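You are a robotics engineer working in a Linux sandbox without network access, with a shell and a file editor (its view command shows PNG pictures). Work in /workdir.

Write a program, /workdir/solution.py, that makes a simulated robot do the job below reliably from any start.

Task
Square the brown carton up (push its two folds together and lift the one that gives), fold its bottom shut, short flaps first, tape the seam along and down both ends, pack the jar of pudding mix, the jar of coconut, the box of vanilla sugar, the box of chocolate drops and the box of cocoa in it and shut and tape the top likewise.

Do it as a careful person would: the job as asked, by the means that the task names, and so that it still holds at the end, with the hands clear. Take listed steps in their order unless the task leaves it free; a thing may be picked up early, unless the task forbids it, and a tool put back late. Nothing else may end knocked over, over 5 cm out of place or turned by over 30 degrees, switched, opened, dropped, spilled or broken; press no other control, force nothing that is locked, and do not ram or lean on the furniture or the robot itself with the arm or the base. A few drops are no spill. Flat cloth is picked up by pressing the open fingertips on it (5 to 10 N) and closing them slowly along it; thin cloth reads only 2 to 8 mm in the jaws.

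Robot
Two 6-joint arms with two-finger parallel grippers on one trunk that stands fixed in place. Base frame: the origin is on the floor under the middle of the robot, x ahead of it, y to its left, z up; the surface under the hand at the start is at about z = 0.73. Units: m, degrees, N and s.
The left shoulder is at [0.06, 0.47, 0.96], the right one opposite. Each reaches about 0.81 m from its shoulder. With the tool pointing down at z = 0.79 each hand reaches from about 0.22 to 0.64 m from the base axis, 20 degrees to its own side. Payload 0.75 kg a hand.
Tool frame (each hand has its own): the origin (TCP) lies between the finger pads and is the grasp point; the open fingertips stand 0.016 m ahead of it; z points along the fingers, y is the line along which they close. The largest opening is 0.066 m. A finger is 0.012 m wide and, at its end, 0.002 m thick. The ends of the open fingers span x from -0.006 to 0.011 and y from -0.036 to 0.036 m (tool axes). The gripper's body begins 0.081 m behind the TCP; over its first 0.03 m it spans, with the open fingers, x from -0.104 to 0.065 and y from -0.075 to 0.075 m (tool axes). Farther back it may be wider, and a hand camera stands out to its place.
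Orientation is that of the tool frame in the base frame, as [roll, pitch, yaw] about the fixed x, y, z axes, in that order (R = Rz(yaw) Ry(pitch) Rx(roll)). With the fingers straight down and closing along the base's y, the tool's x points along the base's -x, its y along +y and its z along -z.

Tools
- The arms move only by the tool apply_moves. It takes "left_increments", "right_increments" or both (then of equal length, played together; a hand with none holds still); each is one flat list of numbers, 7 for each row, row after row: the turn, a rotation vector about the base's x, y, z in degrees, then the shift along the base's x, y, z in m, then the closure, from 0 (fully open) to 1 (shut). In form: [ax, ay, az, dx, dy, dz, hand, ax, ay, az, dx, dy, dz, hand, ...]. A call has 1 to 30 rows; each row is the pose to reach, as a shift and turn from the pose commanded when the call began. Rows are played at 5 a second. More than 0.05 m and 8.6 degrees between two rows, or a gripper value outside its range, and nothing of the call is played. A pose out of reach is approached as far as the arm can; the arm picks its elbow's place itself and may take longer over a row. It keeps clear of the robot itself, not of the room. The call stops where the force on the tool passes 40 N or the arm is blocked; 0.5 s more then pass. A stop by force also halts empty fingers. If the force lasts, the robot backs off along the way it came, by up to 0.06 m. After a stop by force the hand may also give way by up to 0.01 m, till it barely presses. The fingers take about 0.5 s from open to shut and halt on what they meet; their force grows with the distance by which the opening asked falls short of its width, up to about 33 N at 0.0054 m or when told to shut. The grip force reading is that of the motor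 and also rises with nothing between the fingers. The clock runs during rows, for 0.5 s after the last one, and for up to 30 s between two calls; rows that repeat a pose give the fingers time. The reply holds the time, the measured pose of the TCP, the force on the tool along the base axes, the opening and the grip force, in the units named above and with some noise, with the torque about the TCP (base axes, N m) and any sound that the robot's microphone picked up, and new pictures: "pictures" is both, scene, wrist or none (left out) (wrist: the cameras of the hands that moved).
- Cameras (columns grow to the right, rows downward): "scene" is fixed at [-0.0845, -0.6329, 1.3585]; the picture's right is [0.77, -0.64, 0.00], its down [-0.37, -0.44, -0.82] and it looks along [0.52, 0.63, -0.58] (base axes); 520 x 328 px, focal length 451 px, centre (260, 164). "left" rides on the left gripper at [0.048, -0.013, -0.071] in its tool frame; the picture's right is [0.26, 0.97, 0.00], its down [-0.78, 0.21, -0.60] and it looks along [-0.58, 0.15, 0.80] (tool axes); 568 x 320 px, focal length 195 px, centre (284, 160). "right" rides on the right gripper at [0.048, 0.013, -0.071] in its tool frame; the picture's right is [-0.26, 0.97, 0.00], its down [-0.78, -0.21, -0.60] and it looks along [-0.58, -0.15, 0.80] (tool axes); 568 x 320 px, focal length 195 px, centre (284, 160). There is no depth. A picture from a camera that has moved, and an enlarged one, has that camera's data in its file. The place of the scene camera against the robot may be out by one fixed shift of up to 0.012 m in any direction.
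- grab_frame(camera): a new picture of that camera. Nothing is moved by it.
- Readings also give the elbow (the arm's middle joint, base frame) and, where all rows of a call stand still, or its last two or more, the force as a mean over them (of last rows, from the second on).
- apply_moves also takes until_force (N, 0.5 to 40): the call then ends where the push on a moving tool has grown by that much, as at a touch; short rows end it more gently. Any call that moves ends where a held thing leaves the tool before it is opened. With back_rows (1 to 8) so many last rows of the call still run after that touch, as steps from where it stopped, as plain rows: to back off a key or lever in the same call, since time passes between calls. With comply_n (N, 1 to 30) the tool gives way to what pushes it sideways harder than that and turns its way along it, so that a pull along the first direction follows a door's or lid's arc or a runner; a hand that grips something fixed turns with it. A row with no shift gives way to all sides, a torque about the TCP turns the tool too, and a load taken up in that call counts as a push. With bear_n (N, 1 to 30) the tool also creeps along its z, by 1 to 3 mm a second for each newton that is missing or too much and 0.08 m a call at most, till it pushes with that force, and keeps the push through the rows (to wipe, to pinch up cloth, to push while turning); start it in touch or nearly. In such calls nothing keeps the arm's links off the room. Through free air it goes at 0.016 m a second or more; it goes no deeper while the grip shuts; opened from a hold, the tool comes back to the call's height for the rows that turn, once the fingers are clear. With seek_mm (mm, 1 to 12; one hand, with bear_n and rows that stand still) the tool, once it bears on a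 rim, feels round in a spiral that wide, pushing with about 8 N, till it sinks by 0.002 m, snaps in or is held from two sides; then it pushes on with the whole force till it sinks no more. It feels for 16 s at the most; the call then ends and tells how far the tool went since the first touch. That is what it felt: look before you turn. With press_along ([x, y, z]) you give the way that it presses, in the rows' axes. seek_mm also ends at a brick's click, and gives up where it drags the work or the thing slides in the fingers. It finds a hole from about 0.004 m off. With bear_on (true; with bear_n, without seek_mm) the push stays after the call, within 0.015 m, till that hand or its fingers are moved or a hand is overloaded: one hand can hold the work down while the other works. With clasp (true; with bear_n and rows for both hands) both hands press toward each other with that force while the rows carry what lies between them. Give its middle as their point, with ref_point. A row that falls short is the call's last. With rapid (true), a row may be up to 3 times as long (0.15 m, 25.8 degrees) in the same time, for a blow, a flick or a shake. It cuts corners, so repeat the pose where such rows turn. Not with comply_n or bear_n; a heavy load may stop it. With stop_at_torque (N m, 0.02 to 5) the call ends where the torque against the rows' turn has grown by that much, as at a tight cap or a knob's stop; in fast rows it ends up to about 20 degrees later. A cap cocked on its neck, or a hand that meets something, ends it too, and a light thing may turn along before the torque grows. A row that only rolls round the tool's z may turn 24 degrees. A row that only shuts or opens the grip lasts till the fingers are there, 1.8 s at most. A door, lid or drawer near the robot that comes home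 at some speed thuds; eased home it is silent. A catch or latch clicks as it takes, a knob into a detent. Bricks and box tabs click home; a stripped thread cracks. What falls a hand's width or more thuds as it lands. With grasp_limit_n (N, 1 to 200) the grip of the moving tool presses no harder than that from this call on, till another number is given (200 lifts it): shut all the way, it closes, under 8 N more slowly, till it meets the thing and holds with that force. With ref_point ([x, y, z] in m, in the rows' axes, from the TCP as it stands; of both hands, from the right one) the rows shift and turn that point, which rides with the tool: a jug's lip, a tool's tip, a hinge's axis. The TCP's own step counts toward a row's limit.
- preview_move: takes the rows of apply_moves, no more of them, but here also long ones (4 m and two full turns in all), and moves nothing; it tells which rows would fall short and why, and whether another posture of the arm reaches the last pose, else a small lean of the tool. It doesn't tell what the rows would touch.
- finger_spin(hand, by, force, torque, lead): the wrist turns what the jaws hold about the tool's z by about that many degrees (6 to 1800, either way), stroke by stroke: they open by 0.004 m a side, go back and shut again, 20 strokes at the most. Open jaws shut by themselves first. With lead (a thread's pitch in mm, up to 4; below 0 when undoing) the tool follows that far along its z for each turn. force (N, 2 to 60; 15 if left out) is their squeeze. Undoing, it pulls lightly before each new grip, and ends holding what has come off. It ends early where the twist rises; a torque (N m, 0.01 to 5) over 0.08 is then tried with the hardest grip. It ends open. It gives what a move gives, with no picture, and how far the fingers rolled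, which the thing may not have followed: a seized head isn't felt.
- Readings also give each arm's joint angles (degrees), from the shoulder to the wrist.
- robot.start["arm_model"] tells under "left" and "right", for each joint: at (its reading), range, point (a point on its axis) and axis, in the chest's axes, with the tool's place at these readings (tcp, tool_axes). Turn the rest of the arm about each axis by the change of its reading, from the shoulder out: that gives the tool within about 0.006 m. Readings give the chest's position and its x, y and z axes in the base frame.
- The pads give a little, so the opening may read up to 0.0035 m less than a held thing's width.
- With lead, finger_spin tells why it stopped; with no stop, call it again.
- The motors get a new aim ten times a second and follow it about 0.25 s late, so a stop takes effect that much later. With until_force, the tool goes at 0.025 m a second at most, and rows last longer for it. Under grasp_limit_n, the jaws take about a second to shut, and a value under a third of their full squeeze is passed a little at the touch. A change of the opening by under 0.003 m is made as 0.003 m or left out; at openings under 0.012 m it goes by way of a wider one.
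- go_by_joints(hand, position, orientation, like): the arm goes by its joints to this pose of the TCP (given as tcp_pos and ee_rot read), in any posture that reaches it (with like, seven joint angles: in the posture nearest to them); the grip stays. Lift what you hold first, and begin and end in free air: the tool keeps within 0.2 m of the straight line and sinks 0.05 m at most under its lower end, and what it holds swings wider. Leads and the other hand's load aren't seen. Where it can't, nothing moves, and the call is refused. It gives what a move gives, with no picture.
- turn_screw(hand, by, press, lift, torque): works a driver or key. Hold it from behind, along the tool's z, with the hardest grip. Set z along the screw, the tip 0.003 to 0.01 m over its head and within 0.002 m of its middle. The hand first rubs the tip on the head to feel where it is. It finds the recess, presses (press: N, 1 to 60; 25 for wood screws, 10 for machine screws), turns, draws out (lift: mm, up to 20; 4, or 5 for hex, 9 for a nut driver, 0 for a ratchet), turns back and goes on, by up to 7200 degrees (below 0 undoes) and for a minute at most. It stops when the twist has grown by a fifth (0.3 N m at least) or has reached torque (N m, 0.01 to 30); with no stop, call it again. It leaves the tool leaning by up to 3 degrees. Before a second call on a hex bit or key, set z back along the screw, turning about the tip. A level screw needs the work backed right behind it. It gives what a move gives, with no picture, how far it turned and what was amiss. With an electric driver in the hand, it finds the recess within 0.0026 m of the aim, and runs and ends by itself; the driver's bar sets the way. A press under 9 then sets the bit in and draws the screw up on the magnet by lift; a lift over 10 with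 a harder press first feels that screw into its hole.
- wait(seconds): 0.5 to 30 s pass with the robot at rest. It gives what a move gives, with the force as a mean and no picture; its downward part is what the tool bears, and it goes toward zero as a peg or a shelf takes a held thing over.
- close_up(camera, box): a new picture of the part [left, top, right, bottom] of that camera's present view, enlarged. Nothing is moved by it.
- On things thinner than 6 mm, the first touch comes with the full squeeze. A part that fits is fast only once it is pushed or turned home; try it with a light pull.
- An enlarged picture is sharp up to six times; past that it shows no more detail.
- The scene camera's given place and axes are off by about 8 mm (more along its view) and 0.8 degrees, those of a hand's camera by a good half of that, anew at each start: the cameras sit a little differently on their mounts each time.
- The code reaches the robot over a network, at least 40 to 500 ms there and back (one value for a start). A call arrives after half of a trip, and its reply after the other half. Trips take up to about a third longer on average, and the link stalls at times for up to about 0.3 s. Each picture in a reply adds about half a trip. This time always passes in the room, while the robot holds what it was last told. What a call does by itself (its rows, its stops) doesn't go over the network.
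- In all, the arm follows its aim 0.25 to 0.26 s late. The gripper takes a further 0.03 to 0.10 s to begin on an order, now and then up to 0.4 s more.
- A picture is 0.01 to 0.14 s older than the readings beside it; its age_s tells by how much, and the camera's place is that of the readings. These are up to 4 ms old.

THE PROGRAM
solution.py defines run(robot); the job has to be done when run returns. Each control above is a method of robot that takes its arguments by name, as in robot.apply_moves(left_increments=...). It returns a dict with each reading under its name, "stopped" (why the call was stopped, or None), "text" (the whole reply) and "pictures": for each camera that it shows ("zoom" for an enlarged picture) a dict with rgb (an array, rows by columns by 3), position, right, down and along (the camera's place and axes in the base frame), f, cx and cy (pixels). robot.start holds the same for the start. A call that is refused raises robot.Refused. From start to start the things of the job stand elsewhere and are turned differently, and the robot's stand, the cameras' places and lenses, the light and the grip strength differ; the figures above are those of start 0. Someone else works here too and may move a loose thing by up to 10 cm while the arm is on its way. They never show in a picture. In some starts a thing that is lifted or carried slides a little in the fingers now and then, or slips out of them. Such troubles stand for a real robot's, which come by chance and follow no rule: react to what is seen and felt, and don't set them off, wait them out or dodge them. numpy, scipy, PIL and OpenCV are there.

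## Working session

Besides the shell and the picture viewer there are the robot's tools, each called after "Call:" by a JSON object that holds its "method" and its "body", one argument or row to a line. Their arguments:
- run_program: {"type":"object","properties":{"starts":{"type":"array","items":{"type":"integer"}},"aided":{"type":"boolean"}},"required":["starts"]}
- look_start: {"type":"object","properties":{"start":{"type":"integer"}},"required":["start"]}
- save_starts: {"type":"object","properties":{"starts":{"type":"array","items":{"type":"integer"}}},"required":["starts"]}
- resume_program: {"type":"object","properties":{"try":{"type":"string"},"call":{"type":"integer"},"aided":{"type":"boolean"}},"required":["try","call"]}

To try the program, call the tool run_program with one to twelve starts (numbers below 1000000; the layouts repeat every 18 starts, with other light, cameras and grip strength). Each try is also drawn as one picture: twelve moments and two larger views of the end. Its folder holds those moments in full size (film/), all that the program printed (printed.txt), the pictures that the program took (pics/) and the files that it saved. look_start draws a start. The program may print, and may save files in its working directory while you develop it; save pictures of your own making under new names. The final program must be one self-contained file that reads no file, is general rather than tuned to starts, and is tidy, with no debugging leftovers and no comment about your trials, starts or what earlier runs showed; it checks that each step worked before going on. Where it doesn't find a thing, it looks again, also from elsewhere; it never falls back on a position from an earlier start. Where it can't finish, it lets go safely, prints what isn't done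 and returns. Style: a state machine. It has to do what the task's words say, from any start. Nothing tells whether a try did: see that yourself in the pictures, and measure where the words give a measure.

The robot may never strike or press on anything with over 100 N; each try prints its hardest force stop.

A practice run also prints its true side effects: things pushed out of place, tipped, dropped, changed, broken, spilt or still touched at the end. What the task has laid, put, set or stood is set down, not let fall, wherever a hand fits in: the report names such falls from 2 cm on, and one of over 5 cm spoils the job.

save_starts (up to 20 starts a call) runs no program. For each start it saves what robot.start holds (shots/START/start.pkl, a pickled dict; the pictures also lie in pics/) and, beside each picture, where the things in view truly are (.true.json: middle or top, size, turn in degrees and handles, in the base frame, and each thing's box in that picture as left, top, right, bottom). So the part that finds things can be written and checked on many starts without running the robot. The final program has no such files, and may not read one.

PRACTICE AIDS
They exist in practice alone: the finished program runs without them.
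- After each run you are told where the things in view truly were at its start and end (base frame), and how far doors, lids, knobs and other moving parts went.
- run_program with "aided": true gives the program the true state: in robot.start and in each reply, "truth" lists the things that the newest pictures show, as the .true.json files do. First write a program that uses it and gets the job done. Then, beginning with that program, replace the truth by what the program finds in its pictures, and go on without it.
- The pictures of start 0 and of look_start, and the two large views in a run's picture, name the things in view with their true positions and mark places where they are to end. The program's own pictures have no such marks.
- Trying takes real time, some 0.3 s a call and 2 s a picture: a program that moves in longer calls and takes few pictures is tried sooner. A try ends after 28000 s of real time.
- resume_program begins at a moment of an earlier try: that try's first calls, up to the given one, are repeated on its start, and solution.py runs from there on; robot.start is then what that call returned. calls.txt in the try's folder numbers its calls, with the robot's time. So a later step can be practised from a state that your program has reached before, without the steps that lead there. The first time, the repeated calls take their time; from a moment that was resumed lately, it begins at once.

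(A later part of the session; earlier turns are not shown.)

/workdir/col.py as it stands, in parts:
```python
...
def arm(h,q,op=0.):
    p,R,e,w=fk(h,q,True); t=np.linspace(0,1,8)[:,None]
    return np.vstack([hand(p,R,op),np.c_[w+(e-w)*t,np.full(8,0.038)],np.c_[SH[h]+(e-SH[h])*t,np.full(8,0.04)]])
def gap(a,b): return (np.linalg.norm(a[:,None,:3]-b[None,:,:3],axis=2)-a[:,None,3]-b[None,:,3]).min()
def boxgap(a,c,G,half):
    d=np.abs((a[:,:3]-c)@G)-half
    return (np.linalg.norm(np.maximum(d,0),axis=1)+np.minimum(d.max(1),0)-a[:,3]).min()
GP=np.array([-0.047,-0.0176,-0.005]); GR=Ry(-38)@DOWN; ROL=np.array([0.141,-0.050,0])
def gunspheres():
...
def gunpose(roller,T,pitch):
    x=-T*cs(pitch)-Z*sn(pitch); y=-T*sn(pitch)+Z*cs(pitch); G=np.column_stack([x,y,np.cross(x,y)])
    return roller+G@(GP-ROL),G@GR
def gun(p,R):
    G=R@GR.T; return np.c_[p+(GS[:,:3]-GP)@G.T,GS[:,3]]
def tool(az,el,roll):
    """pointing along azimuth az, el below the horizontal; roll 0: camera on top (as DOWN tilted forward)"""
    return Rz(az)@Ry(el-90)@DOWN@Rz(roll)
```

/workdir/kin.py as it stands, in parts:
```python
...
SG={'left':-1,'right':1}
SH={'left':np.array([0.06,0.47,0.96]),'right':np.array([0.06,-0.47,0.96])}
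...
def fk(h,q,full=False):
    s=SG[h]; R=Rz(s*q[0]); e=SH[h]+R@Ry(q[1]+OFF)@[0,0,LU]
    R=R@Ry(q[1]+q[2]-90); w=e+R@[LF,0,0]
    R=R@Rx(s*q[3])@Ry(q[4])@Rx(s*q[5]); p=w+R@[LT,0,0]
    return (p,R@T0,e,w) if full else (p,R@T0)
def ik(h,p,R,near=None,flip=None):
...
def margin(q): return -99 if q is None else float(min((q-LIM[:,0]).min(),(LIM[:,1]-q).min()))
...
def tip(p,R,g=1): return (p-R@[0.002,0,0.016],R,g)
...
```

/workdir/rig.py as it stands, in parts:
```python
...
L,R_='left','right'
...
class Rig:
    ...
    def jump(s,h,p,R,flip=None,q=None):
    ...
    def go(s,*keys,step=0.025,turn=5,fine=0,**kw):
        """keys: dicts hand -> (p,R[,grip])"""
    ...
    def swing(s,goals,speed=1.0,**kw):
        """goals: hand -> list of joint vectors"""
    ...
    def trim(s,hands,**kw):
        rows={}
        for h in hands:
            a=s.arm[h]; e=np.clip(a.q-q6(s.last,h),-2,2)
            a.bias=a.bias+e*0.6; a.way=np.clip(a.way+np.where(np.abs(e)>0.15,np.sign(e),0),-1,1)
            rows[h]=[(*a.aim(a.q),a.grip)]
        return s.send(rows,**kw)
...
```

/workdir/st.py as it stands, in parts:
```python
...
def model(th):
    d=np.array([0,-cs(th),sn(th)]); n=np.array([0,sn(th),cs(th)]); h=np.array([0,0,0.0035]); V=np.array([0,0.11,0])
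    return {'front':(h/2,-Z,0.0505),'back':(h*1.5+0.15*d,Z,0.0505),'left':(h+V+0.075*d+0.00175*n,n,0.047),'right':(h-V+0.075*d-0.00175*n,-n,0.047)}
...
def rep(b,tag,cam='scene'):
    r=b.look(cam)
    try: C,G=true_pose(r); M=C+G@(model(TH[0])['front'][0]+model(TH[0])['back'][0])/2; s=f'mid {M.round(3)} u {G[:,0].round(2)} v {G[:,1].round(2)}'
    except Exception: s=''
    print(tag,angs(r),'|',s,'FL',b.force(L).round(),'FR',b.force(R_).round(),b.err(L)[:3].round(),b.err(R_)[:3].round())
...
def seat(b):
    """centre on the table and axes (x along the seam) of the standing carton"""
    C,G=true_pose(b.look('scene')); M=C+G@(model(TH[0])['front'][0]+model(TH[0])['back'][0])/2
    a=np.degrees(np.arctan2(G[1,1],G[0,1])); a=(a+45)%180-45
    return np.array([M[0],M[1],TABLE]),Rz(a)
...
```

```bash
cd /workdir; cat > t2.py <<'E'
from col import *
import itertools
def path(S,T,H):
    P=lambda a,h: S+T*a+Z*h; E=0.1135+0.0125
    return [(P(-E-0.01,H-0.045),85),(P(-E,H),85),(P(-0.11,H+0.0125),80),(P(-0.05,H+0.0125),75),(P(0.03,H+0.0125),60),(P(0.11,H+0.0125),45),(P(E,H),38),(P(E,H-0.045),35),(P(E,H-0.045),55)]
STAND=(np.array([0.0,0,0.6]),np.eye(3),np.array([0.15,1,0.23]))
def score(S,a,H,flip):
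    T=np.array([cs(a),sn(a),0]); q=None; m=99; cl=9; qs=[]; dmin=9
    for r,pi in path(S,T,H):
        p,R=gunpose(r,T,pi); q=ik('right',p,R,q,flip if q is None else None); m=min(m,margin(q))
        if q is None: return -99,0,0,qs
        A=np.vstack([arm('right',q,0.022)[:-8],gun(p,R)]); cl=min(cl,boxgap(A,*STAND)); qs.append(q)
        w=fk('right',q,True)[3]; dmin=min(dmin,np.linalg.norm(w-SH['right']))
    return m,cl,min(abs(q[4]) for q in qs),qs,dmin
for H in (0.18,0.108):
  for x in (0.38,0.42,0.46):
    print('H',H,'x',x)
    for y in (0,-0.05,-0.1,-0.15,-0.2):
        s=''
        for a in range(140,231,10):
            r=max((score(np.array([x,y,0.73]),a,H,f) for f in (0,1)),key=lambda r:r[0])
            s+=f' {a}:'+(f'{r[0]:3.0f},{r[1]*1000:3.0f},{r[2]:2.0f}' if r[0]>0 else '    -     ')
        print(f'{y:5}',s)
E
python t2.py
```

```text
H 0.18 x 0.38
    0  140:    -      150:    -      160:    -      170:    -      180:    -      190:    -      200:    -      210:    -      220:    -      230:    -     
-0.05  140:    -      150:    -      160:    -      170:    -      180:    -      190:    -      200:    -      210:    -      220:    -      230:    -     
 -0.1  140:    -      150:    -      160:    -      170:    -      180:    -      190:    -      200:    -      210:    -      220:    -      230:    -     
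-0.15  140:    -      150:    -      160:    -      170:    -      180:    -      190:    -      200: 11,100,17 210:    -      220:    -      230:    -     
 -0.2  140:    -      150:    -      160:    -      170:    -      180:    -      190:    -      200:  8,100,66 210:    -      220:    -      230:    -     
H 0.18 x 0.42
    0  140:    -      150:    -      160:    -      170:    -      180:    -      190:    -      200:    -      210:    -      220:    -      230:    -     
-0.05  140:    -      150:    -      160:    -      170:    -      180:    -      190:    -      200:    -      210:    -      220:    -      230:    -     
 -0.1  140:    -      150:    -      160:    -      170:    -      180: 23,118, 6 190:    -      200:    -      210:    -      220:    -      230:    -     
-0.15  140:    -      150:    -      160:    -      170:    -      180:    -      190:    -      200:    -      210:    -      220:    -      230:    -     
 -0.2  140:    -      150:    -      160:    -      170:    -      180:    -      190: 11,118, 5 200:    -      210:    -      220:    -      230:    -     
H 0.18 x 0.46
    0  140:    -      150:    -      160:    -      170:    -      180:    -      190:    -      200:    -      210:    -      220:    -      230:    -     
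-0.05  140:    -      150:    -      160:    -      170:    -      180:    -      190:    -      200:    -      210:    -      220:    -      230:    -     
 -0.1  140:    -      150:    -      160:    -      170:    -      180:    -      190:    -      200:    -      210:    -      220:    -      230:    -     
-0.15  140:    -      150:    -      160:    -      170:    -      180:    -      190:    -      200:    -      210:    -      220:    -      230:    -     
 -0.2  140:    -      150:    -      160:    -      170:    -      180: 18,132, 9 190:    -      200:    -      210:    -      220:    -      230:    -     
H 0.108 x 0.38
    0  140:    -      150:    -      160:    -      170:    -      180: 23, 35,10 190:    -      200:    -      210:    -      220:    -      230:    -     
-0.05  140:    -      150:    -      160:    -      170:    -      180: 31, 35,11 190: 20, 36,11 200:    -      210:    -      220:    -      230:    -     
 -0.1  140:    -      150:    -      160: 47, 40,17 170:    -      180: 30, 35,15 190:  5, 36, 8 200:  1, 40,18 210:    -      220:    -      230:    -     
-0.15  140:    -      150:    -      160: 44, 40,14 170: 34, 36, 8 180: 21, 35,13 190:  8, 36, 2 200:  0, 40,23 210:  4, 49,63 220:    -      230:    -     
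 -0.2  140:    -      150: 40, 49,23 160: 35, 40,10 170: 25, 36,13 180: 12, 35, 7 190:    -      200:    -      210:  6, 49,73 220: 15, 63,84 230:    -     
H 0.108 x 0.42
    0  140:    -      150:    -      160:    -      170:    -      180:    -      190:    -      200:    -      210:    -      220:    -      230:    -     
-0.05  140:    -      150:    -      160:    -      170:    -      180: 20, 60,12 190:    -      200:    -      210:    -      220:    -      230:    -     
 -0.1  140:    -      150:    -      160:    -      170: 36, 60, 8 180: 27, 60,12 190:    -      200:    -      210:    -      220:    -      230:    -     
-0.15  140:    -      150: 45, 60,21 160:    -      170: 33, 60,11 180: 20, 60,11 190:    -      200:    -      210:    -      220:    -      230:    -     
 -0.2  140:    -      150: 45, 60,16 160: 33, 60, 7 170: 23, 60,16 180:    -      190:  1, 60,13 200:  2, 60,60 210:    -      220:    -      230:    -     
H 0.108 x 0.46
    0  140:    -      150:    -      160:    -      170:    -      180:    -      190:    -      200:    -      210:    -      220:    -      230:    -     
-0.05  140:    -      150:    -      160:    -      170: 20, 60,10 180:    -      190:    -      200:    -      210:    -      220:    -      230:    -     
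 -0.1  140:    -      150:    -      160:    -      170: 26, 60,12 180: 12, 60,11 190:    -      200:    -      210:    -      220:    -      230:    -     
-0.15  140:    -      150:    -      160: 28, 60, 7 170: 31, 60,14 180:    -      190:    -      200:    -      210:    -      220:    -      230:    -     
 -0.2  140:    -      150: 47, 60,11 160: 36, 60, 9 170: 23, 60,11 180:    -      190:  5, 60,31 200:    -      210:    -      220:    -      230:    -     
```

```bash
cd /workdir; cat > t2.py <<'E'
from col import *
import itertools
def path(S,T,H,p0=85,p1=38):
    P=lambda a,h: S+T*a+Z*h; E=0.1135+0.0125
    K=[(P(-E-0.01,H-0.04),p0),(P(-E,H),p0),(P(-0.11,H+0.0125),p0-5),(P(-0.05,H+0.0125),p0-10),(P(0.03,H+0.0125),60),(P(0.11,H+0.0125),p1+7),(P(E,H),p1+3),(P(E,H-0.04),p1),(P(E,H-0.04),55)]
    return [(a[0]+(b[0]-a[0])*k,a[1]+(b[1]-a[1])*k) for a,b in zip(K,K[1:]) for k in (0,0.25,0.5,0.75)]+K[-1:]
STAND=(np.array([0.0,0,0.6]),np.eye(3),np.array([0.15,1,0.23]))
def score(S,a,H,flip,show=False):
    T=np.array([cs(a),sn(a),0]); q=None; m=99; qs=[]
    for r,pi in path(S,T,H):
        p,R=gunpose(r,T,pi); q=ik('right',p,R,q,flip if q is None else None); m=min(m,margin(q))
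        if q is None: return -99,0
        qs.append(q)
    if show: print(np.array(qs)[::4].round())
    return m,min(abs(q[4]) for q in qs)
if __name__=='__main__':
 for H in (0.18,0.108):
  for x in (0.38,0.42,0.46):
    print('H',H,'x',x,'   '.join(f'{a:3}' for a in range(100,231,10)))
    for y in (0,-0.05,-0.1,-0.15,-0.2,-0.25):
        s=''
        for a in range(100,231,10):
            r=max((score(np.array([x,y,0.73]),a,H,f) for f in (0,1)),key=lambda r:r[0])
            s+=(f' {r[0]:2.0f},{r[1]:2.0f}' if r[0]>0 else '   -  ' if r[0]>-99 else '   .  ')
        print(f'{y:11}',s)
 score(np.array([0.42,-0.15,0.73]),150,0.18,0,True)
 score(np.array([0.42,-0.15,0.73]),200,0.18,0,True)
 score(np.array([0.42,-0.2,0.73]),120,0.18,0,True)
E
python t2.py
```

```text
H 0.18 x 0.38 100   110   120   130   140   150   160   170   180   190   200   210   220   230
          0    .     .     .     .     -     -     -     -     .     .     .     .     .     .  
      -0.05    .     .     .     .     -     -     -     -     -     .     .     .     .     .  
       -0.1    .     .     .     -     -     -     -     -     -     .     .     .     .     .  
      -0.15    .     .     -     -     -     -     -     -     -     -   14,24   .     .     .  
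       -0.2    .    4,23   -     -     -     -     -     -     -     -   12,65   .     .     .  
      -0.25  10,26   -     -     -     -     -     -     -     -   11,30 12,79 11,89   .     .  
H 0.18 x 0.42 100   110   120   130   140   150   160   170   180   190   200   210   220   230
          0    .     .     .     .     -     -     -     .     .     .     .     .     .     .  
      -0.05    .     .     .     .     -     -     -     -     .     .     .     .     .     .  
       -0.1    .     .     .     -     -     -     -     -     -     .     .     .     .     .  
      -0.15    .     .     -     -     -     -     -     -     -     .     .     .     .     .  
       -0.2    .     -     -     -     -     -     -     -     -   15,13   .     .     .     .  
      -0.25   9,23   -     -     -     -     -     -     -     -   12,56   .     .     .     .  
H 0.18 x 0.46 100   110   120   130   140   150   160   170   180   190   200   210   220   230
          0    .     .     .     .     -     -     .     .     .     .     .     .     .     .  
      -0.05    .     .     .     .     -     -     -     .     .     .     .     .     .     .  
       -0.1    .     .     .     -     -     -     -     -     .     .     .     .     .     .  
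      -0.15    .     .     -     -     -     -     -     -     .     .     .     .     .     .  
       -0.2    .     -     -     -     -     -     -     -     .     .     .     .     .     .  
      -0.25   6,22   -     -     -     -     -     -     -   16, 4   .     .     .     .     .  
H 0.108 x 0.38 100   110   120   130   140   150   160   170   180   190   200   210   220   230
          0    .     .     .     .     -     -     -     -     -     .     .     .     .     .  
      -0.05    .     .     .     -     -     -     -     -   31, 4   -     .     .     .     .  
       -0.1    .     .    4,10   -     -     -     -     -   31, 3  1, 7 11,18   .     .     .  
      -0.15    .    2,14   -     -     -     -     -     -   21, 2   -    4,27  7,63   .     .  
       -0.2   3,20 14, 8   -     -     -     -     -     -   12, 5   .     -    8,73 14,84   .  
      -0.25  21,11   -     -     -     -     -     -     -     -     -    2,71 13,81 21,90 12,98
H 0.108 x 0.42 100   110   120   130   140   150   160   170   180   190   200   210   220   230
          0    .     .     .     .     -     -     -     -     .     .     .     .     .     .  
      -0.05    .     .     .     -     -     -     -     -   20, 0   .     .     .     .     .  
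       -0.1    .     .    2,10   -     -     -     -     -   27, 4   -     .     .     .     .  
      -0.15    .     .     -     -     -     -     -   33, 3   -     -     .     .     .     .  
       -0.2    .    6, 7   -     -     -     -     -   23, 3   -    4,18  5,60   .     .     .  
      -0.25  18, 9   -     -     -     -     -     -   14, 7   .     -    7,72 14,82   .     .  
H 0.108 x 0.46 100   110   120   130   140   150   160   170   180   190   200   210   220   230
          0    .     .     .     .     -     -     -     .     .     .     .     .     .     .  
      -0.05    .     .     .     -     -     -     -     -     .     .     .     .     .     .  
       -0.1    .     .     .     -     -     -     -   27, 4   -     .     .     .     .     .  
      -0.15    .     .     -     -     -     -     -   31, 1   -     .     .     .     .     .  
       -0.2    .     -     -     -     -     -     -   23, 5   -    8,33   .     .     .     .  
      -0.25  15, 8   -     -     -     -     -   26, 5  4, 5  3,12  5,54   .     .     .     .  
[[ 16.  13.  87.  46.  45. 110.]
 [ 17.  11.  83.  41.  49. 118.]
 [ 22.   5.  88.  36.  44. 120.]
 [ 33.  -3.  99.  22.  33. 133.]
 [ 61.  -9. 110. -41.  30. 193.]
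 [ 87.  -0. 109. -71.  52. 222.]
 [ 92.   4. 109. -76.  57. 227.]
 [ 93.  10. 112. -82.  58. 236.]
 [ 82.  -1. 114. -70.  42. 230.]]
[[ 13.  -8. 114.  25.  24. 143.]
 [ 15. -10. 108.  17.  31. 153.]
 [ 23. -12. 108.  -2.  31. 170.]
 [ 40. -11. 108. -30.  36. 200.]
 [ 66.   1.  98. -58.  57. 224.]
 [ 81.  22.  77. -66.  77. 222.]
 [ 83.  29.  72. -67.  80. 222.]
 [ 84.  33.  74. -70.  79. 227.]
 [ 78.  19.  87. -63.  67. 234.]]
```

```bash
cd /workdir; cat > t3.py <<'E'
import col,t2
from col import *
for tilt in (43,):
 col.GR=Ry(-tilt)@DOWN@Rz(180)
 for H in (0.18,0.108):
  for x in (0.37,0.42,0.46):
    print('H',H,'x',x,'   '.join(f'{a:3}' for a in range(110,201,10)))
    for y in (0.05,0,-0.05,-0.1,-0.15):
        s=''
        for a in range(110,201,10):
            r=max((t2.score(np.array([x,y,0.73]),a,H,f) for f in (0,1)),key=lambda r:r[0])
            s+=(f' {r[0]:2.0f},{r[1]:2.0f}' if r[0]>0 else '   -  ' if r[0]>-99 else '   .  ')
        print(f'{y:11}',s)
t2.score(np.array([0.42,-0.08,0.73]),145,0.18,0,True)
t2.score(np.array([0.42,-0.08,0.73]),145,0.108,0,True)
for c,yaw in (((0.558,-0.69),13),((0.436,-0.532),-9),((0.426,-0.463),10),((0.494,-0.615),17),((0.404,-0.681),10),((0.504,-0.481),10),((0.5,-0.47),0),((0.38,-0.55),0)):
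    G=Rz(yaw); p=np.array([*c,0.759])+G@GP
    print(c,yaw,[ik('right',p,G@col.GR,flip=f).round() for f in (0,1)])
E
python t3.py
```

```text
H 0.18 x 0.37 110   120   130   140   150   160   170   180   190   200
       0.05    .     .     .     .   11,43 34,44   .     .     .     .  
          0    .     .     .     .   30,41 43,39 34,33   .     .     .  
      -0.05    .     .     .   26,34 40,39 49,36 42,30 32,24   .     .  
       -0.1    .     .   24,30 38,35 49,37 54,33 47,29 39,23 29,14   .  
      -0.15    .   22,29 36,31 47,37 58,35 56,32 43,28 31,24 21,17 15,11
H 0.18 x 0.42 110   120   130   140   150   160   170   180   190   200
       0.05    .     .     .     .   15,50   .     .     .     .     .  
          0    .     .     .     .   31,44 31,38   .     .     .     .  
      -0.05    .     .     .   27,38 41,40 39,34 28,28   .     .     .  
       -0.1    .     .   24,33 38,38 50,36 45,32 36,26   .     .     .  
      -0.15    .   21,30 36,34 48,37 56,34 49,29 41,25 30,16   .     .  
H 0.18 x 0.46 110   120   130   140   150   160   170   180   190   200
       0.05    .     .     .     .     .     .     .     .     .     .  
          0    .     .     .     .   31,45   .     .     .     .     .  
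      -0.05    .     .     .   27,42 39,40 26,33   .     .     .     .  
       -0.1    .     .   23,36 38,40 44,36 35,30   .     .     .     .  
      -0.15    .   19,32 35,36 48,37 48,33 40,28 29,19   .     .     .  
H 0.108 x 0.37 110   120   130   140   150   160   170   180   190   200
       0.05    .     .     .     .   12,31 29,31 25,25   .     .     .  
          0    .     .     .    5,23 25,29 37,26 34,21 24,14   .     .  
      -0.05    .     .     .   22,22 35,26 45,23 40,18 32,11 22, 6   .  
       -0.1    .     .   20,17 32,23 43,24 51,20 45,15 34,10 21, 3 12, 4
      -0.15    .   18,15 31,19 41,24 50,22 48,18 37,14 25,11 13, 3  4, 6
H 0.108 x 0.42 110   120   130   140   150   160   170   180   190   200
       0.05    .     .     .     .   13,37 24,32   .     .     .     .  
          0    .     .     .    7,27 26,31 32,26 22,19   .     .     .  
      -0.05    .     .     .   23,26 35,27 38,22 30,16 18, 8   .     .  
       -0.1    .     .   20,20 33,26 43,24 43,19 35,13 26, 6   .     .  
      -0.15    .   18,16 31,22 41,24 51,20 46,16 36,10 22, 5 13, 2   .  
H 0.108 x 0.46 110   120   130   140   150   160   170   180   190   200
       0.05    .     .     .     .   13,39   .     .     .     .     .  
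          0    .     .     .    6,32 26,33 22,26   .     .     .     .  
      -0.05    .     .     .   23,31 36,27 29,22 17,14   .     .     .  
       -0.1    .     .   19,23 33,28 42,23 35,18 25,11   .     .     .  
      -0.15    .   16,18 30,25 41,24 45,20 38,14 30, 9 20, 3   .     .  
[[ 26.  16.  81.  27.  42. -44.]
 [ 27.  15.  75.  23.  48. -39.]
 [ 33.  11.  78.  14.  45. -32.]
 [ 45.   6.  86.  -4.  40. -15.]
 [ 69.   7.  89. -44.  47.  20.]
 [ 87.  20.  79. -62.  65.  32.]
 [ 91.  25.  77. -66.  68.  35.]
 [ 92.  29.  80. -70.  67.  41.]
 [ 84.  18.  86. -58.  55.  40.]]
[[ 26.  19.  90.  36.  31. -55.]
 [ 27.  16.  87.  29.  36. -47.]
 [ 33.  12.  90.  18.  32. -38.]
 [ 45.   8.  97.  -6.  27. -13.]
 [ 69.  10.  99. -55.  38.  35.]
 [ 87.  24.  87. -68.  60.  45.]
 [ 91.  29.  84. -71.  64.  46.]
 [ 92.  35.  85. -75.  64.  52.]
 [ 84.  23.  93. -66.  50.  53.]]
(0.558, -0.69) 13 [array([-41.,  43., 101.,  78.,  34.,  59.]), array([ -41.,   43.,  101., -102.,  -34., -121.])]
(0.436, -0.532) -9 [array([-15.,  27., 151., 174.,  41.,   0.]), array([ -15.,   27.,  151.,   -6.,  -41., -180.])]
(0.426, -0.463) 10 [array([-13.,  27., 152., 157.,  42.,   0.]), array([ -13.,   27.,  152.,  -23.,  -42., -180.])]
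(0.494, -0.615) 17 [array([-39.,  34., 122.,  95.,  35.,  36.]), array([ -39.,   34.,  122.,  -85.,  -35., -144.])]
(0.404, -0.681) 10 [array([-57.,  32., 129.,  90.,  39.,  29.]), array([ -57.,   32.,  129.,  -90.,  -39., -151.])]
(0.504, -0.481) 10 [array([-13.,  30., 136., 149.,  30.,  11.]), array([ -13.,   30.,  136.,  -31.,  -30., -169.])]
(0.5, -0.47) 0 [array([ -4.,  29., 140., 175.,  31.,   2.]), array([  -4.,   29.,  140.,   -5.,  -31., -178.])]
(0.38, -0.55) 0 [array([-36.,  27., 157., 147.,  47.,  -3.]), array([-36.,  27., 157., -33., -47., 177.])]
```

```bash
cd /workdir
sed -i 's/GR=Ry(-38)@DOWN;/GR=Ry(-43)@DOWN@Rz(180);/; s/roll 0: camera on top (as DOWN tilted forward)/roll 0: camera underneath (DOWN tilted forward)/' col.py
cat > nav.py <<'E'
from rig import *
from col import *
import time
TABLE=0.73
FIXED=[(np.array([0.5,0,0.5]),np.eye(3),np.array([1,2,0.225])),(np.array([0.0,0,0.6]),np.eye(3),np.array([0.15,1,0.23]))]
def box(c,yaw,half): return (np.array(c,float),Rz(yaw),np.array(half,float))
class Nav(Rig):
    def __init__(s,robot):
        Rig.__init__(s,robot); s.world={}; s.gun=False; s.t0=time.time()
        for h in SG: s.arm[h].grip=float(np.clip(1-s.last[h+'_opening']/0.066,0,1)) if s.last[h+'_grasp_force']<5 else 1.
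    def body(s,h,q):
        A=arm(h,q,0.066*(1-s.arm[h].grip))[:-6]
        return np.vstack([A,gun(*fk(h,q))]) if s.gun and h==R_ else A
    def room(s,h,q,other):
        A=s.body(h,q)
        return min(gap(A[::2],other[::2])-0.01,*[boxgap(A,*o) for o in FIXED+list(s.world.values())])
    def plan(s,h,q0,q1,want=0.03):
        o=R_ if h==L else L; other=s.body(o,s.arm[o].q); rng=np.random.default_rng(0)
        r0,r1=s.room(h,q0,other),s.room(h,q1,other); p0,p1=fk(h,q0)[0],fk(h,q1)[0]
        if min(r0,r1)<0: print('TIGHT',h,round(r0,3),round(r1,3))
        def free(a,c):
            n=int(np.abs((c-a)/[4,4,4,8,8,10]).max())+1
            for k in rng.permutation(n):
                q=a+(c-a)*(k+0.5)/n; p=fk(h,q)[0]
                need=min(want,r0-0.003+0.2*np.linalg.norm(p-p0),r1-0.003+0.2*np.linalg.norm(p-p1))
                if s.room(h,q,other)<need: return False
            return True
        if free(q0,q1): return [q1]
        C=[]
        for i in range(400):
            d=rng.normal(size=6)*[15,15,20,20,20,20]*(0.5+i/300)+[0,-12,0,0,0,0]; k=rng.uniform(0.1,0.9)
            via=[q0+(q1-q0)*k+d] if i%2 else [q0+d*0.7+(q1-q0)*0.1,q1+d*0.7-(q1-q0)*0.1]
            P=[q0,*via,q1]
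            if min(margin(q) for q in via)>5 and min(q[4] for q in via)>10: C.append((sum(np.abs((a-c)*[2,2,2,1,1,1]).max() for a,c in zip(P,P[1:])),i,P))
        for _,i,P in sorted(C):
            if all(free(a,c) for a,c in zip(P,P[1:])): return P[1:]
        raise RuntimeError('no way')
    def travel(s,h,p,R,g=None,q=None,**kw):
        a=s.arm[h]
        if g is not None: a.grip=g
        if q is None: q=ik(h,p,R,flip=0)
        if margin(q)<2: print('TRAVEL MARGIN',h,q)
        return s.swing({h:s.plan(h,a.q,q)},speed=1.3,**kw)
    def anchor(s,h):
        a=s.arm[h]; s.jump(h,a.p,a.R); a.bias=-SAG.copy()
E
cat >> st.py <<'E'
from nav import *
def stamp(b,tag): print('TIME',tag,'sim',b.last['clock'],'real',round(time.time()-b.t0))
def standing(b,S,al,top=0.252): b.world['carton']=box([S[0],S[1],TABLE+top/2],al,[0.115,0.08,top/2])
def yaw_of(G): return np.degrees(np.arctan2(G[1,0],G[0,0]))
def twist(b,S1,al1,H=0.176):
    S,G=seat(b); al=yaw_of(G); standing(b,S,al)
    g=lambda S,al,h: (S+Rz(al)@[0,0.077,H+0.055+h],Rz(al)@DOWN)
    b.travel(R_,*g(S,al,0.05),0.3); b.go({R_:g(S,al,0)},fine=1); b.go({R_:(None,None,1),'rows':3})
    b.go({R_:g(S,al,0.005)},*[{R_:g(S+(S1-S)*k,al+(al1-al)*k,0.006)} for k in (0.25,0.5,0.75,1)],{R_:g(S1,al1,-0.002)},step=0.015)
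    b.go({R_:(None,None,0.4),'rows':3},{R_:g(S1,al1,0.06)}); standing(b,S1,al1); rep(b,'twisted')
def longs(b,legs,H=0.176):
    S,G=seat(b); al=yaw_of(G); t,n,_=G.T; side={L:-1,R_:1}; standing(b,S,al,H+0.076)
    RT={L:tool(al+120,45,0),R_:tool(al-90,50,0)}
    def pose(h,f,r=0.052):
        e=side[h]*n; d=-e*sn(f)+z*cs(f); m=e*cs(f)+z*sn(f)
        return tip(S+e*0.077+z*H+d*r+m*np.interp(f,[0,90],[0.005,-0.004]),RT[h])
    for h in side: b.travel(h,*pose(h,-30))
    b.trim(list(side)); rep(b,'there'); a=-30
    for e,hold in legs:
        b.go(*[{h:pose(h,f) for h in side} for f in np.linspace(a,e,int(abs(e-a)/8)+2)[1:]]); a=e
        if hold: b.r.wait(seconds=hold)
        rep(b,e)
E
sed -i 's/a=(a+45)%180-45/a=a%180/' st.py
cat > solution.py <<'E'
import sys,time; sys.path.insert(0,'/workdir')
from st import *
def run(robot):
    b=Nav(robot); stamp(b,0)
    b.go({L:(b.arm[L].p+[-0.05,0.15,0.03],None),R_:(b.arm[R_].p+[0,-0.08,0.06],None)})
    for h in SG: b.anchor(h)
    stamp(b,1)
    twist(b,np.array([0.42,-0.13,TABLE]),150); stamp(b,2)
    longs(b,[(30,0),(60,0),(90,0),(10,0),(90,20),(10,0)]); stamp(b,3)
    b.r.wait(seconds=10); stamp(b,4); rep(b,'later'); stamp(b,5)
E
tail -3 runs/047_start15/calls.txt
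```

```text
121 268.8 s grab_frame
122 273.1 s apply_moves
123 273.6 s grab_frame
```

Call:
{"method": "resume_program", "body": {
  "try": "runs/047_start15",
  "call": 123,
  "aided": true
}}

```text
start 15: the program ran to its end; ended at 361 s after 31 calls; force stops 2, the hardest at 40 N; side effects: carton back bottom is still touched; carton front bottom is still touched; picture: runs/048_start15/film.png
truly, at the start (base frame, m): jar of pudding mix middle [0.342, 0.039, 0.763], turned -177.0 degrees; brown carton inside top [0.366, -0.17, 0.808], turned -85.0 degrees; jar of coconut middle [0.458, 0.146, 0.763], turned 45.0 degrees; box of vanilla sugar middle [0.339, 0.197, 0.748], turned 158.0 degrees; box of chocolate drops middle [0.631, 0.171, 0.749], turned 46.0 degrees; box of cocoa middle [0.504, 0.269, 0.761], turned -164.0 degrees; brown carton left wall middle [0.407, -0.131, 0.738], turned to 2.0 degrees (shut 90.0, open 0.0); brown carton left bottom flap middle [0.322, -0.139, 0.738], turned to 0.0 degrees (shut 90.0, open 0.0); brown carton front bottom flap middle [0.322, -0.174, 0.732], turned to 0.0 degrees (shut 90.0, open 0.0); brown carton left top flap middle [0.491, -0.123, 0.738], turned to 0.0 degrees (shut 90.0, open 0.0); brown carton front top flap middle [0.499, -0.158, 0.732], turned to 0.0 degrees (shut 90.0, open 0.0); brown carton back wall middle [0.423, -0.315, 0.741], turned to 178.0 degrees (shut 90.0, open 0.0); brown carton back bottom flap middle [0.335, -0.323, 0.741], turned to 0.0 degrees (shut 90.0, open 0.0); brown carton back top flap middle [0.512, -0.307, 0.741], turned to 0.0 degrees (shut 90.0, open 0.0); carton leaflet middle [0.797, -0.151, 0.863], turned -103.0 degrees
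truly, at the end (base frame, m): brown carton middle [0.387, -0.191, 0.856], turned -30.0 degrees; jar of pudding mix middle [0.342, 0.056, 0.763], turned -175.0 degrees; brown carton inside top [0.425, -0.125, 0.901], turned -30.0 degrees; jar of coconut middle [0.46, 0.172, 0.763], turned 51.0 degrees; box of vanilla sugar middle [0.339, 0.197, 0.748], turned 158.0 degrees; box of chocolate drops middle [0.631, 0.171, 0.749], turned 46.0 degrees; box of cocoa middle [0.504, 0.269, 0.761], turned -164.0 degrees; brown carton back bottom flap middle [0.463, -0.063, 0.945], turned to 7.9 degrees (shut 90.0, open 0.0); brown carton front bottom flap middle [0.389, -0.187, 0.945], turned to 6.8 degrees (shut 90.0, open 0.0); brown carton back wall middle [0.465, -0.059, 0.856], turned to 90.7 degrees (shut 90.0, open 0.0); brown carton left bottom flap middle [0.361, -0.088, 0.912], turned to 76.2 degrees (shut 90.0, open 0.0); brown carton right bottom flap middle [0.491, -0.162, 0.912], turned to 77.0 degrees (shut 90.0, open 0.0); brown carton left wall middle [0.329, -0.069, 0.856], turned to 89.3 degrees (shut 90.0, open 0.0); brown carton back top flap middle [0.466, -0.058, 0.768], turned to -1.1 degrees (shut 90.0, open 0.0); brown carton front top flap middle [0.388, -0.189, 0.768], turned to 2.8 degrees (shut 90.0, open 0.0); brown carton left top flap middle [0.329, -0.069, 0.772], turned to 0.0 degrees (shut 90.0, open 0.0)
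truly, parts that move: brown carton left wall turns from 90 (shut) to 0 (open) degrees: 2 at the start, 2 to 90.1 on the way, 89.3 at the end; brown carton left bottom flap turns from 90 (shut) to 0 (open) degrees: 0 at the start, 0 to 126.9 on the way, 76.2 at the end; brown carton front bottom flap turns from 90 (shut) to 0 (open) degrees: 0 at the start, -0.5 to 12.4 on the way, 6.8 at the end; brown carton left top flap turns from 90 (shut) to 0 (open) degrees: 0 at the start, 0 to 0 on the way, 0 at the end; brown carton front top flap turns from 90 (shut) to 0 (open) degrees: 0 at the start, -4.8 to 2.9 on the way, 2.8 at the end; brown carton back wall turns from 90 (shut) to 0 (open) degrees: 178 at the start, 89.9 to 178 on the way, 90.7 at the end; brown carton back bottom flap turns from 90 (shut) to 0 (open) degrees: 0 at the start, 0 to 12.8 on the way, 7.9 at the end; brown carton back top flap turns from 90 (shut) to 0 (open) degrees: 0 at the start, -1.1 to 7.9 on the way, -1.1 at the end
TIME 0 sim 273.6 real 0
FAR left [ 0.0012 -0.0005  0.0331]
TIME 1 sim 278.6 real 8
twisted bB=0.3 fB=-0.5 fT=0.7 lB=76.1 rB=76.9 w=87.4 | mid [ 0.424 -0.129  0.856] u [ 0. -0. -1.] v [-0.86  0.51 -0.  ] FL [-2.  2.  2.] FR [ 1.  0. -7.] [-1.  1. -5.] [-0. -2. -1.]
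TIME 2 sim 295.4 real 45
there bB=0.3 fB=-0.5 fT=0.7 lB=76.1 rB=76.9 w=87.4 | mid [ 0.424 -0.129  0.856] u [ 0. -0. -1.] v [-0.86  0.51 -0.  ] FL [ 10. -10.   2.] FR [ 0. -0.  5.] [ 1. -1. -2.] [-1. -0. -0.]
FAR left [0.0215 0.0178 0.0032]
30 bB=12.2 bT=1.6 fB=12.2 fT=-0.7 lB=76.6 rB=76.9 w=89.9 | mid [ 0.434 -0.119  0.856] u [ 0. -0. -1.] v [-0.83  0.56 -0.  ] FL [-14.  27.  -0.] FR [-16. -19.   3.] [22. 18.  3.] [ 0. -6. -2.]
FAR left [0.0589 0.0419 0.0236]
60 bB=12.8 bT=5.4 fB=12.4 fT=-4.8 lB=77.1 rB=77.2 w=89.9 | mid [ 0.456 -0.107  0.856] u [-0.  0. -1.] v [-0.75  0.66  0.  ] FL [18. 16. 15.] FR [-24. -24.   6.] [59. 42. 24.] [-4. -6. -6.]
STOP stopped in row 4 (left hand): the force on the tool passed its limit at 40 N (the readings are from after the stop); the commanded pose is now the mea
90 bB=7.2 bT=7.8 fB=1.7 fT=-3.5 lB=76.2 rB=77.0 w=89.9 | mid [ 0.466 -0.102  0.856] u [-0. -0. -1.] v [-0.71  0.7   0.  ] FL [-10.  10.  -3.] FR [-1.  0. -4.] [0. 0. 0.] [0. 0. 0.]
10 bB=8.2 bT=1.0 fB=6.8 fT=0.5 lB=75.9 rB=76.9 w=89.1 | mid [ 0.425 -0.123  0.857] u [ 0.  0. -1.] v [-0.85  0.53  0.  ] FL [ 23. -20.   1.] FR [ 9.  8. -1.] [1. 2. 8.] [ 3.  2. 14.]
STOP stopped in row 11 (left hand): the force on the tool passed its limit at 40 N (the readings are from after the stop); the commanded pose is now the me
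90 bB=9.5 fB=3.4 fT=-1.3 lB=76.2 rB=77.0 w=89.4 | mid [ 0.47  -0.097  0.857] u [ 0.  0. -1.] v [-0.7   0.72  0.  ] FL [-15.  15.  -5.] FR [-4. -1. -7.] [0. 0. 0.] [0. 0. 0.]
10 bB=9.0 bT=-1.1 fB=7.8 fT=2.9 lB=76.2 rB=77.0 w=89.3 | mid [ 0.426 -0.124  0.856] u [ 0. -0. -1.] v [-0.86  0.5  -0.  ] FL [ 21. -18.   1.] FR [10.  6. -2.] [1. 0. 8.] [ 6.  2. 18.]
TIME 3 sim 348.2 real 180
TIME 4 sim 348.2 real 210
later bB=7.9 bT=-1.1 fB=6.8 fT=2.8 lB=76.2 rB=77.0 w=89.3 | mid [ 0.426 -0.125  0.856] u [ 0.  0. -1.] v [-0.87  0.5   0.  ] FL [ 21. -18.   1.] FR [10.  6. -2.] [1. 0. 8.] [ 6.  2. 18.]
TIME 5 sim 348.2 real 212
```

```bash
cd /workdir
cat > solution.py <<'E'
import time
def run(robot):
    t=time.time(); print('begin',time.strftime('%H:%M:%S'))
    robot.wait(seconds=10); print('end',time.strftime('%H:%M:%S'),time.time()-t)
E
```

```text
(no output)
```

Call:
{"method": "run_program", "body": {
  "starts": [3,4,5,6]
}}

```text
start 3: the program ran to its end; ended at 11 s after 1 calls; force stops 0; side effects: none; picture: runs/049_start3/film.png
truly, at the start (base frame, m): brown carton middle [0.294, -0.153, 0.732], turned -88.0 degrees; jar of pudding mix middle [0.489, 0.02, 0.763], turned -91.0 degrees; brown carton inside top [0.25, -0.155, 0.808], turned -88.0 degrees; jar of coconut middle [0.369, 0.117, 0.763], turned -114.0 degrees; box of vanilla sugar middle [0.352, 0.02, 0.748], turned -91.0 degrees; box of chocolate drops middle [0.548, 0.14, 0.749], turned 109.0 degrees; box of cocoa middle [0.339, 0.208, 0.761], turned -154.0 degrees; brown carton back top flap middle [0.389, -0.299, 0.741], turned to 0.0 degrees (shut 90.0, open 0.0); brown carton back wall middle [0.3, -0.303, 0.741], turned to 178.0 degrees (shut 90.0, open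 0.0); brown carton front top flap middle [0.383, -0.149, 0.732], turned to 0.0 degrees (shut 90.0, open 0.0); brown carton left top flap middle [0.378, -0.114, 0.738], turned to 0.0 degrees (shut 90.0, open 0.0); brown carton left wall middle [0.293, -0.118, 0.738], turned to 2.0 degrees (shut 90.0, open 0.0); brown carton back bottom flap middle [0.212, -0.306, 0.741], turned to 0.0 degrees (shut 90.0, open 0.0); carton leaflet middle [0.637, -0.24, 0.863], turned -91.0 degrees; brown carton front bottom flap middle [0.205, -0.157, 0.732], turned to 0.0 degrees (shut 90.0, open 0.0); brown carton left bottom flap middle [0.208, -0.121, 0.738], turned to 0.0 degrees (shut 90.0, open 0.0)
truly, at the end (base frame, m): brown carton middle [0.294, -0.153, 0.732], turned -88.0 degrees; jar of pudding mix middle [0.489, 0.02, 0.763], turned -91.0 degrees; brown carton inside top [0.25, -0.155, 0.808], turned -88.0 degrees; jar of coconut middle [0.369, 0.117, 0.763], turned -114.0 degrees; box of vanilla sugar middle [0.352, 0.02, 0.748], turned -91.0 degrees; box of chocolate drops middle [0.548, 0.14, 0.749], turned 109.0 degrees; box of cocoa middle [0.339, 0.208, 0.761], turned -154.0 degrees; brown carton back top flap middle [0.389, -0.299, 0.741], turned to 0.0 degrees (shut 90.0, open 0.0); brown carton back wall middle [0.3, -0.303, 0.741], turned to 178.0 degrees (shut 90.0, open 0.0); brown carton front top flap middle [0.383, -0.149, 0.732], turned to 0.0 degrees (shut 90.0, open 0.0); brown carton left top flap middle [0.378, -0.114, 0.738], turned to 0.0 degrees (shut 90.0, open 0.0); brown carton left wall middle [0.293, -0.118, 0.738], turned to 2.0 degrees (shut 90.0, open 0.0); brown carton back bottom flap middle [0.212, -0.306, 0.741], turned to 0.0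 degrees (shut 90.0, open 0.0); carton leaflet middle [0.637, -0.24, 0.863], turned -91.0 degrees; brown carton front bottom flap middle [0.205, -0.157, 0.732], turned to 0.0 degrees (shut 90.0, open 0.0); brown carton left bottom flap middle [0.208, -0.121, 0.738], turned to 0.0 degrees (shut 90.0, open 0.0)
truly, parts that move: brown carton back top flap turns from 90 (shut) to 0 (open) degrees: 0 at the start, 0 to 0 on the way, 0 at the end; brown carton back wall turns from 90 (shut) to 0 (open) degrees: 178 at the start, 178 to 178 on the way, 178 at the end; brown carton front top flap turns from 90 (shut) to 0 (open) degrees: 0 at the start, 0 to 0 on the way, 0 at the end; brown carton left top flap turns from 90 (shut) to 0 (open) degrees: 0 at the start, 0 to 0 on the way, 0 at the end; brown carton left wall turns from 90 (shut) to 0 (open) degrees: 2 at the start, 2 to 2 on the way, 2 at the end; brown carton back bottom flap turns from 90 (shut) to 0 (open) degrees: 0 at the start, 0 to 0 on the way, 0 at the end; brown carton front bottom flap turns from 90 (shut) to 0 (open) degrees: 0 at the start, 0 to 0 on the way, 0 at the end; brown carton left bottom flap turns from 90 (shut) to 0 (open) degrees: 0 at the start, 0 to 0 on the way, 0 at the end
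begin 12:36:49
end 12:37:01 11.563225030899048

start 4: the program ran to its end; ended at 11 s after 1 calls; force stops 0; side effects: none; picture: runs/049_start4/film.png
truly, at the start (base frame, m): brown carton middle [0.397, -0.267, 0.732], turned -94.0 degrees; jar of pudding mix middle [0.28, 0.176, 0.763], turned 153.0 degrees; brown carton inside top [0.352, -0.264, 0.808], turned -94.0 degrees; jar of coconut middle [0.367, 0.196, 0.763], turned 3.0 degrees; box of vanilla sugar middle [0.393, 0.018, 0.748], turned -107.0 degrees; box of chocolate drops middle [0.465, 0.025, 0.749], turned 101.0 degrees; box of cocoa middle [0.558, 0.048, 0.761], turned 88.0 degrees; brown carton left wall middle [0.399, -0.232, 0.738], turned to 2.0 degrees (shut 90.0, open 0.0); brown carton front bottom flap middle [0.308, -0.261, 0.732], turned to 0.0 degrees (shut 90.0, open 0.0); brown carton left bottom flap middle [0.314, -0.226, 0.738], turned to 0.0 degrees (shut 90.0, open 0.0); brown carton back wall middle [0.387, -0.416, 0.741], turned to 178.0 degrees (shut 90.0, open 0.0); brown carton back bottom flap middle [0.298, -0.41, 0.741], turned to 0.0 degrees (shut 90.0, open 0.0); brown carton left top flap middle [0.484, -0.237, 0.738], turned to 0.0 degrees (shut 90.0, open 0.0); brown carton front top flap middle [0.485, -0.273, 0.732], turned to 0.0 degrees (shut 90.0, open 0.0); brown carton back top flap middle [0.475, -0.422, 0.741], turned to 0.0 degrees (shut 90.0, open 0.0); carton leaflet middle [0.704, -0.29, 0.863], turned -90.0 degrees
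truly, at the end (base frame, m): brown carton middle [0.397, -0.267, 0.732], turned -94.0 degrees; jar of pudding mix middle [0.28, 0.176, 0.763], turned 153.0 degrees; brown carton inside top [0.352, -0.264, 0.808], turned -94.0 degrees; jar of coconut middle [0.367, 0.196, 0.763], turned 3.0 degrees; box of vanilla sugar middle [0.393, 0.018, 0.748], turned -107.0 degrees; box of chocolate drops middle [0.465, 0.025, 0.749], turned 101.0 degrees; box of cocoa middle [0.558, 0.048, 0.761], turned 88.0 degrees; brown carton left wall middle [0.399, -0.232, 0.738], turned to 2.0 degrees (shut 90.0, open 0.0); brown carton front bottom flap middle [0.308, -0.261, 0.732], turned to 0.0 degrees (shut 90.0, open 0.0); brown carton left bottom flap middle [0.314, -0.226, 0.738], turned to 0.0 degrees (shut 90.0, open 0.0); brown carton back wall middle [0.387, -0.416, 0.741], turned to 178.0 degrees (shut 90.0, open 0.0); brown carton back bottom flap middle [0.298, -0.41, 0.741], turned to 0.0 degrees (shut 90.0, open 0.0); brown carton left top flap middle [0.484, -0.237, 0.738], turned to 0.0 degrees (shut 90.0, open 0.0); brown carton front top flap middle [0.485, -0.273, 0.732], turned to 0.0 degrees (shut 90.0, open 0.0); brown carton back top flap middle [0.475, -0.422, 0.741], turned to 0.0 degrees (shut 90.0, open 0.0); carton leaflet middle [0.704, -0.29, 0.863], turned -90.0 degrees
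truly, parts that move: brown carton left wall turns from 90 (shut) to 0 (open) degrees: 2 at the start, 2 to 2 on the way, 2 at the end; brown carton front bottom flap turns from 90 (shut) to 0 (open) degrees: 0 at the start, 0 to 0 on the way, 0 at the end; brown carton left bottom flap turns from 90 (shut) to 0 (open) degrees: 0 at the start, 0 to 0 on the way, 0 at the end; brown carton back wall turns from 90 (shut) to 0 (open) degrees: 178 at the start, 178 to 178 on the way, 178 at the end; brown carton back bottom flap turns from 90 (shut) to 0 (open) degrees: 0 at the start, 0 to 0 on the way, 0 at the end; brown carton left top flap turns from 90 (shut) to 0 (open) degrees: 0 at the start, 0 to 0 on the way, 0 at the end; brown carton front top flap turns from 90 (shut) to 0 (open) degrees: 0 at the start, 0 to 0 on the way, 0 at the end; brown carton back top flap turns from 90 (shut) to 0 (open) degrees: 0 at the start, 0 to 0 on the way, 0 at the end
begin 12:36:49
end 12:37:01 12.048121213912964

start 5: the program ran to its end; ended at 11 s after 1 calls; force stops 0; side effects: none; picture: runs/049_start5/film.png
truly, at the start (base frame, m): brown carton middle [0.363, -0.14, 0.732], turned -86.0 degrees; jar of pudding mix middle [0.359, 0.111, 0.763], turned -153.0 degrees; brown carton inside top [0.319, -0.143, 0.808], turned -86.0 degrees; jar of coconut middle [0.374, 0.202, 0.763], turned 153.0 degrees; box of vanilla sugar middle [0.48, 0.06, 0.748], turned -127.0 degrees; box of chocolate drops middle [0.502, 0.17, 0.749], turned -12.0 degrees; box of cocoa middle [0.506, 0.253, 0.761], turned -93.0 degrees; brown carton left bottom flap middle [0.276, -0.11, 0.738], turned to 0.0 degrees (shut 90.0, open 0.0); brown carton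 front bottom flap middle [0.274, -0.146, 0.732], turned to 0.0 degrees (shut 90.0, open 0.0); brown carton left wall middle [0.361, -0.105, 0.738], turned to 2.0 degrees (shut 90.0, open 0.0); brown carton left top flap middle [0.446, -0.099, 0.738], turned to 0.0 degrees (shut 90.0, open 0.0); brown carton back bottom flap middle [0.284, -0.295, 0.741], turned to 0.0 degrees (shut 90.0, open 0.0); brown carton front top flap middle [0.452, -0.134, 0.732], turned to 0.0 degrees (shut 90.0, open 0.0); brown carton back wall middle [0.373, -0.29, 0.741], turned to 178.0 degrees (shut 90.0, open 0.0); brown carton back top flap middle [0.461, -0.284, 0.741], turned to 0.0 degrees (shut 90.0, open 0.0)
truly, at the end (base frame, m): brown carton middle [0.363, -0.14, 0.732], turned -86.0 degrees; jar of pudding mix middle [0.359, 0.111, 0.763], turned -153.0 degrees; brown carton inside top [0.319, -0.143, 0.808], turned -86.0 degrees; jar of coconut middle [0.374, 0.202, 0.763], turned 153.0 degrees; box of vanilla sugar middle [0.48, 0.06, 0.748], turned -127.0 degrees; box of chocolate drops middle [0.502, 0.17, 0.749], turned -12.0 degrees; box of cocoa middle [0.506, 0.253, 0.761], turned -93.0 degrees; brown carton left bottom flap middle [0.276, -0.11, 0.738], turned to 0.0 degrees (shut 90.0, open 0.0); brown carton front bottom flap middle [0.274, -0.146, 0.732], turned to 0.0 degrees (shut 90.0, open 0.0); brown carton left wall middle [0.361, -0.105, 0.738], turned to 2.0 degrees (shut 90.0, open 0.0); brown carton left top flap middle [0.446, -0.099, 0.738], turned to 0.0 degrees (shut 90.0, open 0.0); brown carton back bottom flap middle [0.284, -0.295, 0.741], turned to 0.0 degrees (shut 90.0, open 0.0); brown carton front top flap middle [0.452, -0.134, 0.732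], turned to 0.0 degrees (shut 90.0, open 0.0); brown carton back wall middle [0.373, -0.29, 0.741], turned to 178.0 degrees (shut 90.0, open 0.0); brown carton back top flap middle [0.461, -0.284, 0.741], turned to 0.0 degrees (shut 90.0, open 0.0)
truly, parts that move: brown carton left bottom flap turns from 90 (shut) to 0 (open) degrees: 0 at the start, 0 to 0 on the way, 0 at the end; brown carton front bottom flap turns from 90 (shut) to 0 (open) degrees: 0 at the start, 0 to 0 on the way, 0 at the end; brown carton left wall turns from 90 (shut) to 0 (open) degrees: 2 at the start, 2 to 2 on the way, 2 at the end; brown carton left top flap turns from 90 (shut) to 0 (open) degrees: 0 at the start, 0 to 0 on the way, 0 at the end; brown carton back bottom flap turns from 90 (shut) to 0 (open) degrees: 0 at the start, 0 to 0 on the way, 0 at the end; brown carton front top flap turns from 90 (shut) to 0 (open) degrees: 0 at the start, 0 to 0 on the way, 0 at the end; brown carton back wall turns from 90 (shut) to 0 (open) degrees: 178 at the start, 178 to 178 on the way, 178 at the end; brown carton back top flap turns from 90 (shut) to 0 (open) degrees: 0 at the start, 0 to 0 on the way, 0 at the end
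begin 12:36:50
end 12:37:02 12.110178470611572

start 6: the program ran to its end; ended at 11 s after 1 calls; force stops 0; side effects: none; picture: runs/049_start6/film.png
truly, at the start (base frame, m): brown carton middle [0.478, -0.082, 0.732], turned -80.0 degrees; jar of pudding mix middle [0.309, 0.116, 0.763], turned 13.0 degrees; brown carton inside top [0.434, -0.089, 0.808], turned -80.0 degrees; jar of coconut middle [0.399, 0.283, 0.763], turned 140.0 degrees; box of vanilla sugar middle [0.414, 0.16, 0.748], turned -124.0 degrees; box of chocolate drops middle [0.633, 0.156, 0.749], turned 112.0 degrees; box of cocoa middle [0.583, 0.255, 0.761], turned 130.0 degrees; brown carton left bottom flap middle [0.389, -0.062, 0.738], turned to 0.0 degrees (shut 90.0, open 0.0); brown carton front bottom flap middle [0.391, -0.097, 0.732], turned to 0.0 degrees (shut 90.0, open 0.0); brown carton left wall middle [0.472, -0.047, 0.738], turned to 2.0 degrees (shut 90.0, open 0.0); brown carton back bottom flap middle [0.416, -0.245, 0.741], turned to 0.0 degrees (shut 90.0, open 0.0); brown carton back wall middle [0.504, -0.229, 0.741], turned to 178.0 degrees (shut 90.0, open 0.0); brown carton left top flap middle [0.556, -0.033, 0.738], turned to 0.0 degrees (shut 90.0, open 0.0); brown carton front top flap middle [0.566, -0.067, 0.732], turned to 0.0 degrees (shut 90.0, open 0.0)
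truly, at the end (base frame, m): brown carton middle [0.478, -0.082, 0.732], turned -80.0 degrees; jar of pudding mix middle [0.309, 0.116, 0.763], turned 13.0 degrees; brown carton inside top [0.434, -0.089, 0.808], turned -80.0 degrees; jar of coconut middle [0.399, 0.283, 0.763], turned 140.0 degrees; box of vanilla sugar middle [0.414, 0.16, 0.748], turned -124.0 degrees; box of chocolate drops middle [0.633, 0.156, 0.749], turned 112.0 degrees; box of cocoa middle [0.583, 0.255, 0.761], turned 130.0 degrees; brown carton left bottom flap middle [0.389, -0.062, 0.738], turned to 0.0 degrees (shut 90.0, open 0.0); brown carton front bottom flap middle [0.391, -0.097, 0.732], turned to 0.0 degrees (shut 90.0, open 0.0); brown carton left wall middle [0.472, -0.047, 0.738], turned to 2.0 degrees (shut 90.0, open 0.0); brown carton back bottom flap middle [0.416, -0.245, 0.741], turned to 0.0 degrees (shut 90.0, open 0.0); brown carton back wall middle [0.504, -0.229, 0.741], turned to 178.0 degrees (shut 90.0, open 0.0); brown carton left top flap middle [0.556, -0.033, 0.738], turned to 0.0 degrees (shut 90.0, open 0.0); brown carton front top flap middle [0.566, -0.067, 0.732], turned to 0.0 degrees (shut 90.0, open 0.0)
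truly, parts that move: brown carton left bottom flap turns from 90 (shut) to 0 (open) degrees: 0 at the start, 0 to 0 on the way, 0 at the end; brown carton front bottom flap turns from 90 (shut) to 0 (open) degrees: 0 at the start, 0 to 0 on the way, 0 at the end; brown carton left wall turns from 90 (shut) to 0 (open) degrees: 2 at the start, 2 to 2 on the way, 2 at the end; brown carton back bottom flap turns from 90 (shut) to 0 (open) degrees: 0 at the start, 0 to 0 on the way, 0 at the end; brown carton back wall turns from 90 (shut) to 0 (open) degrees: 178 at the start, 178 to 178 on the way, 178 at the end; brown carton left top flap turns from 90 (shut) to 0 (open) degrees: 0 at the start, 0 to 0 on the way, 0 at the end; brown carton front top flap turns from 90 (shut) to 0 (open) degrees: 0 at the start, 0 to 0 on the way, 0 at the end
begin 12:36:49
end 12:37:01 11.868172883987427
```

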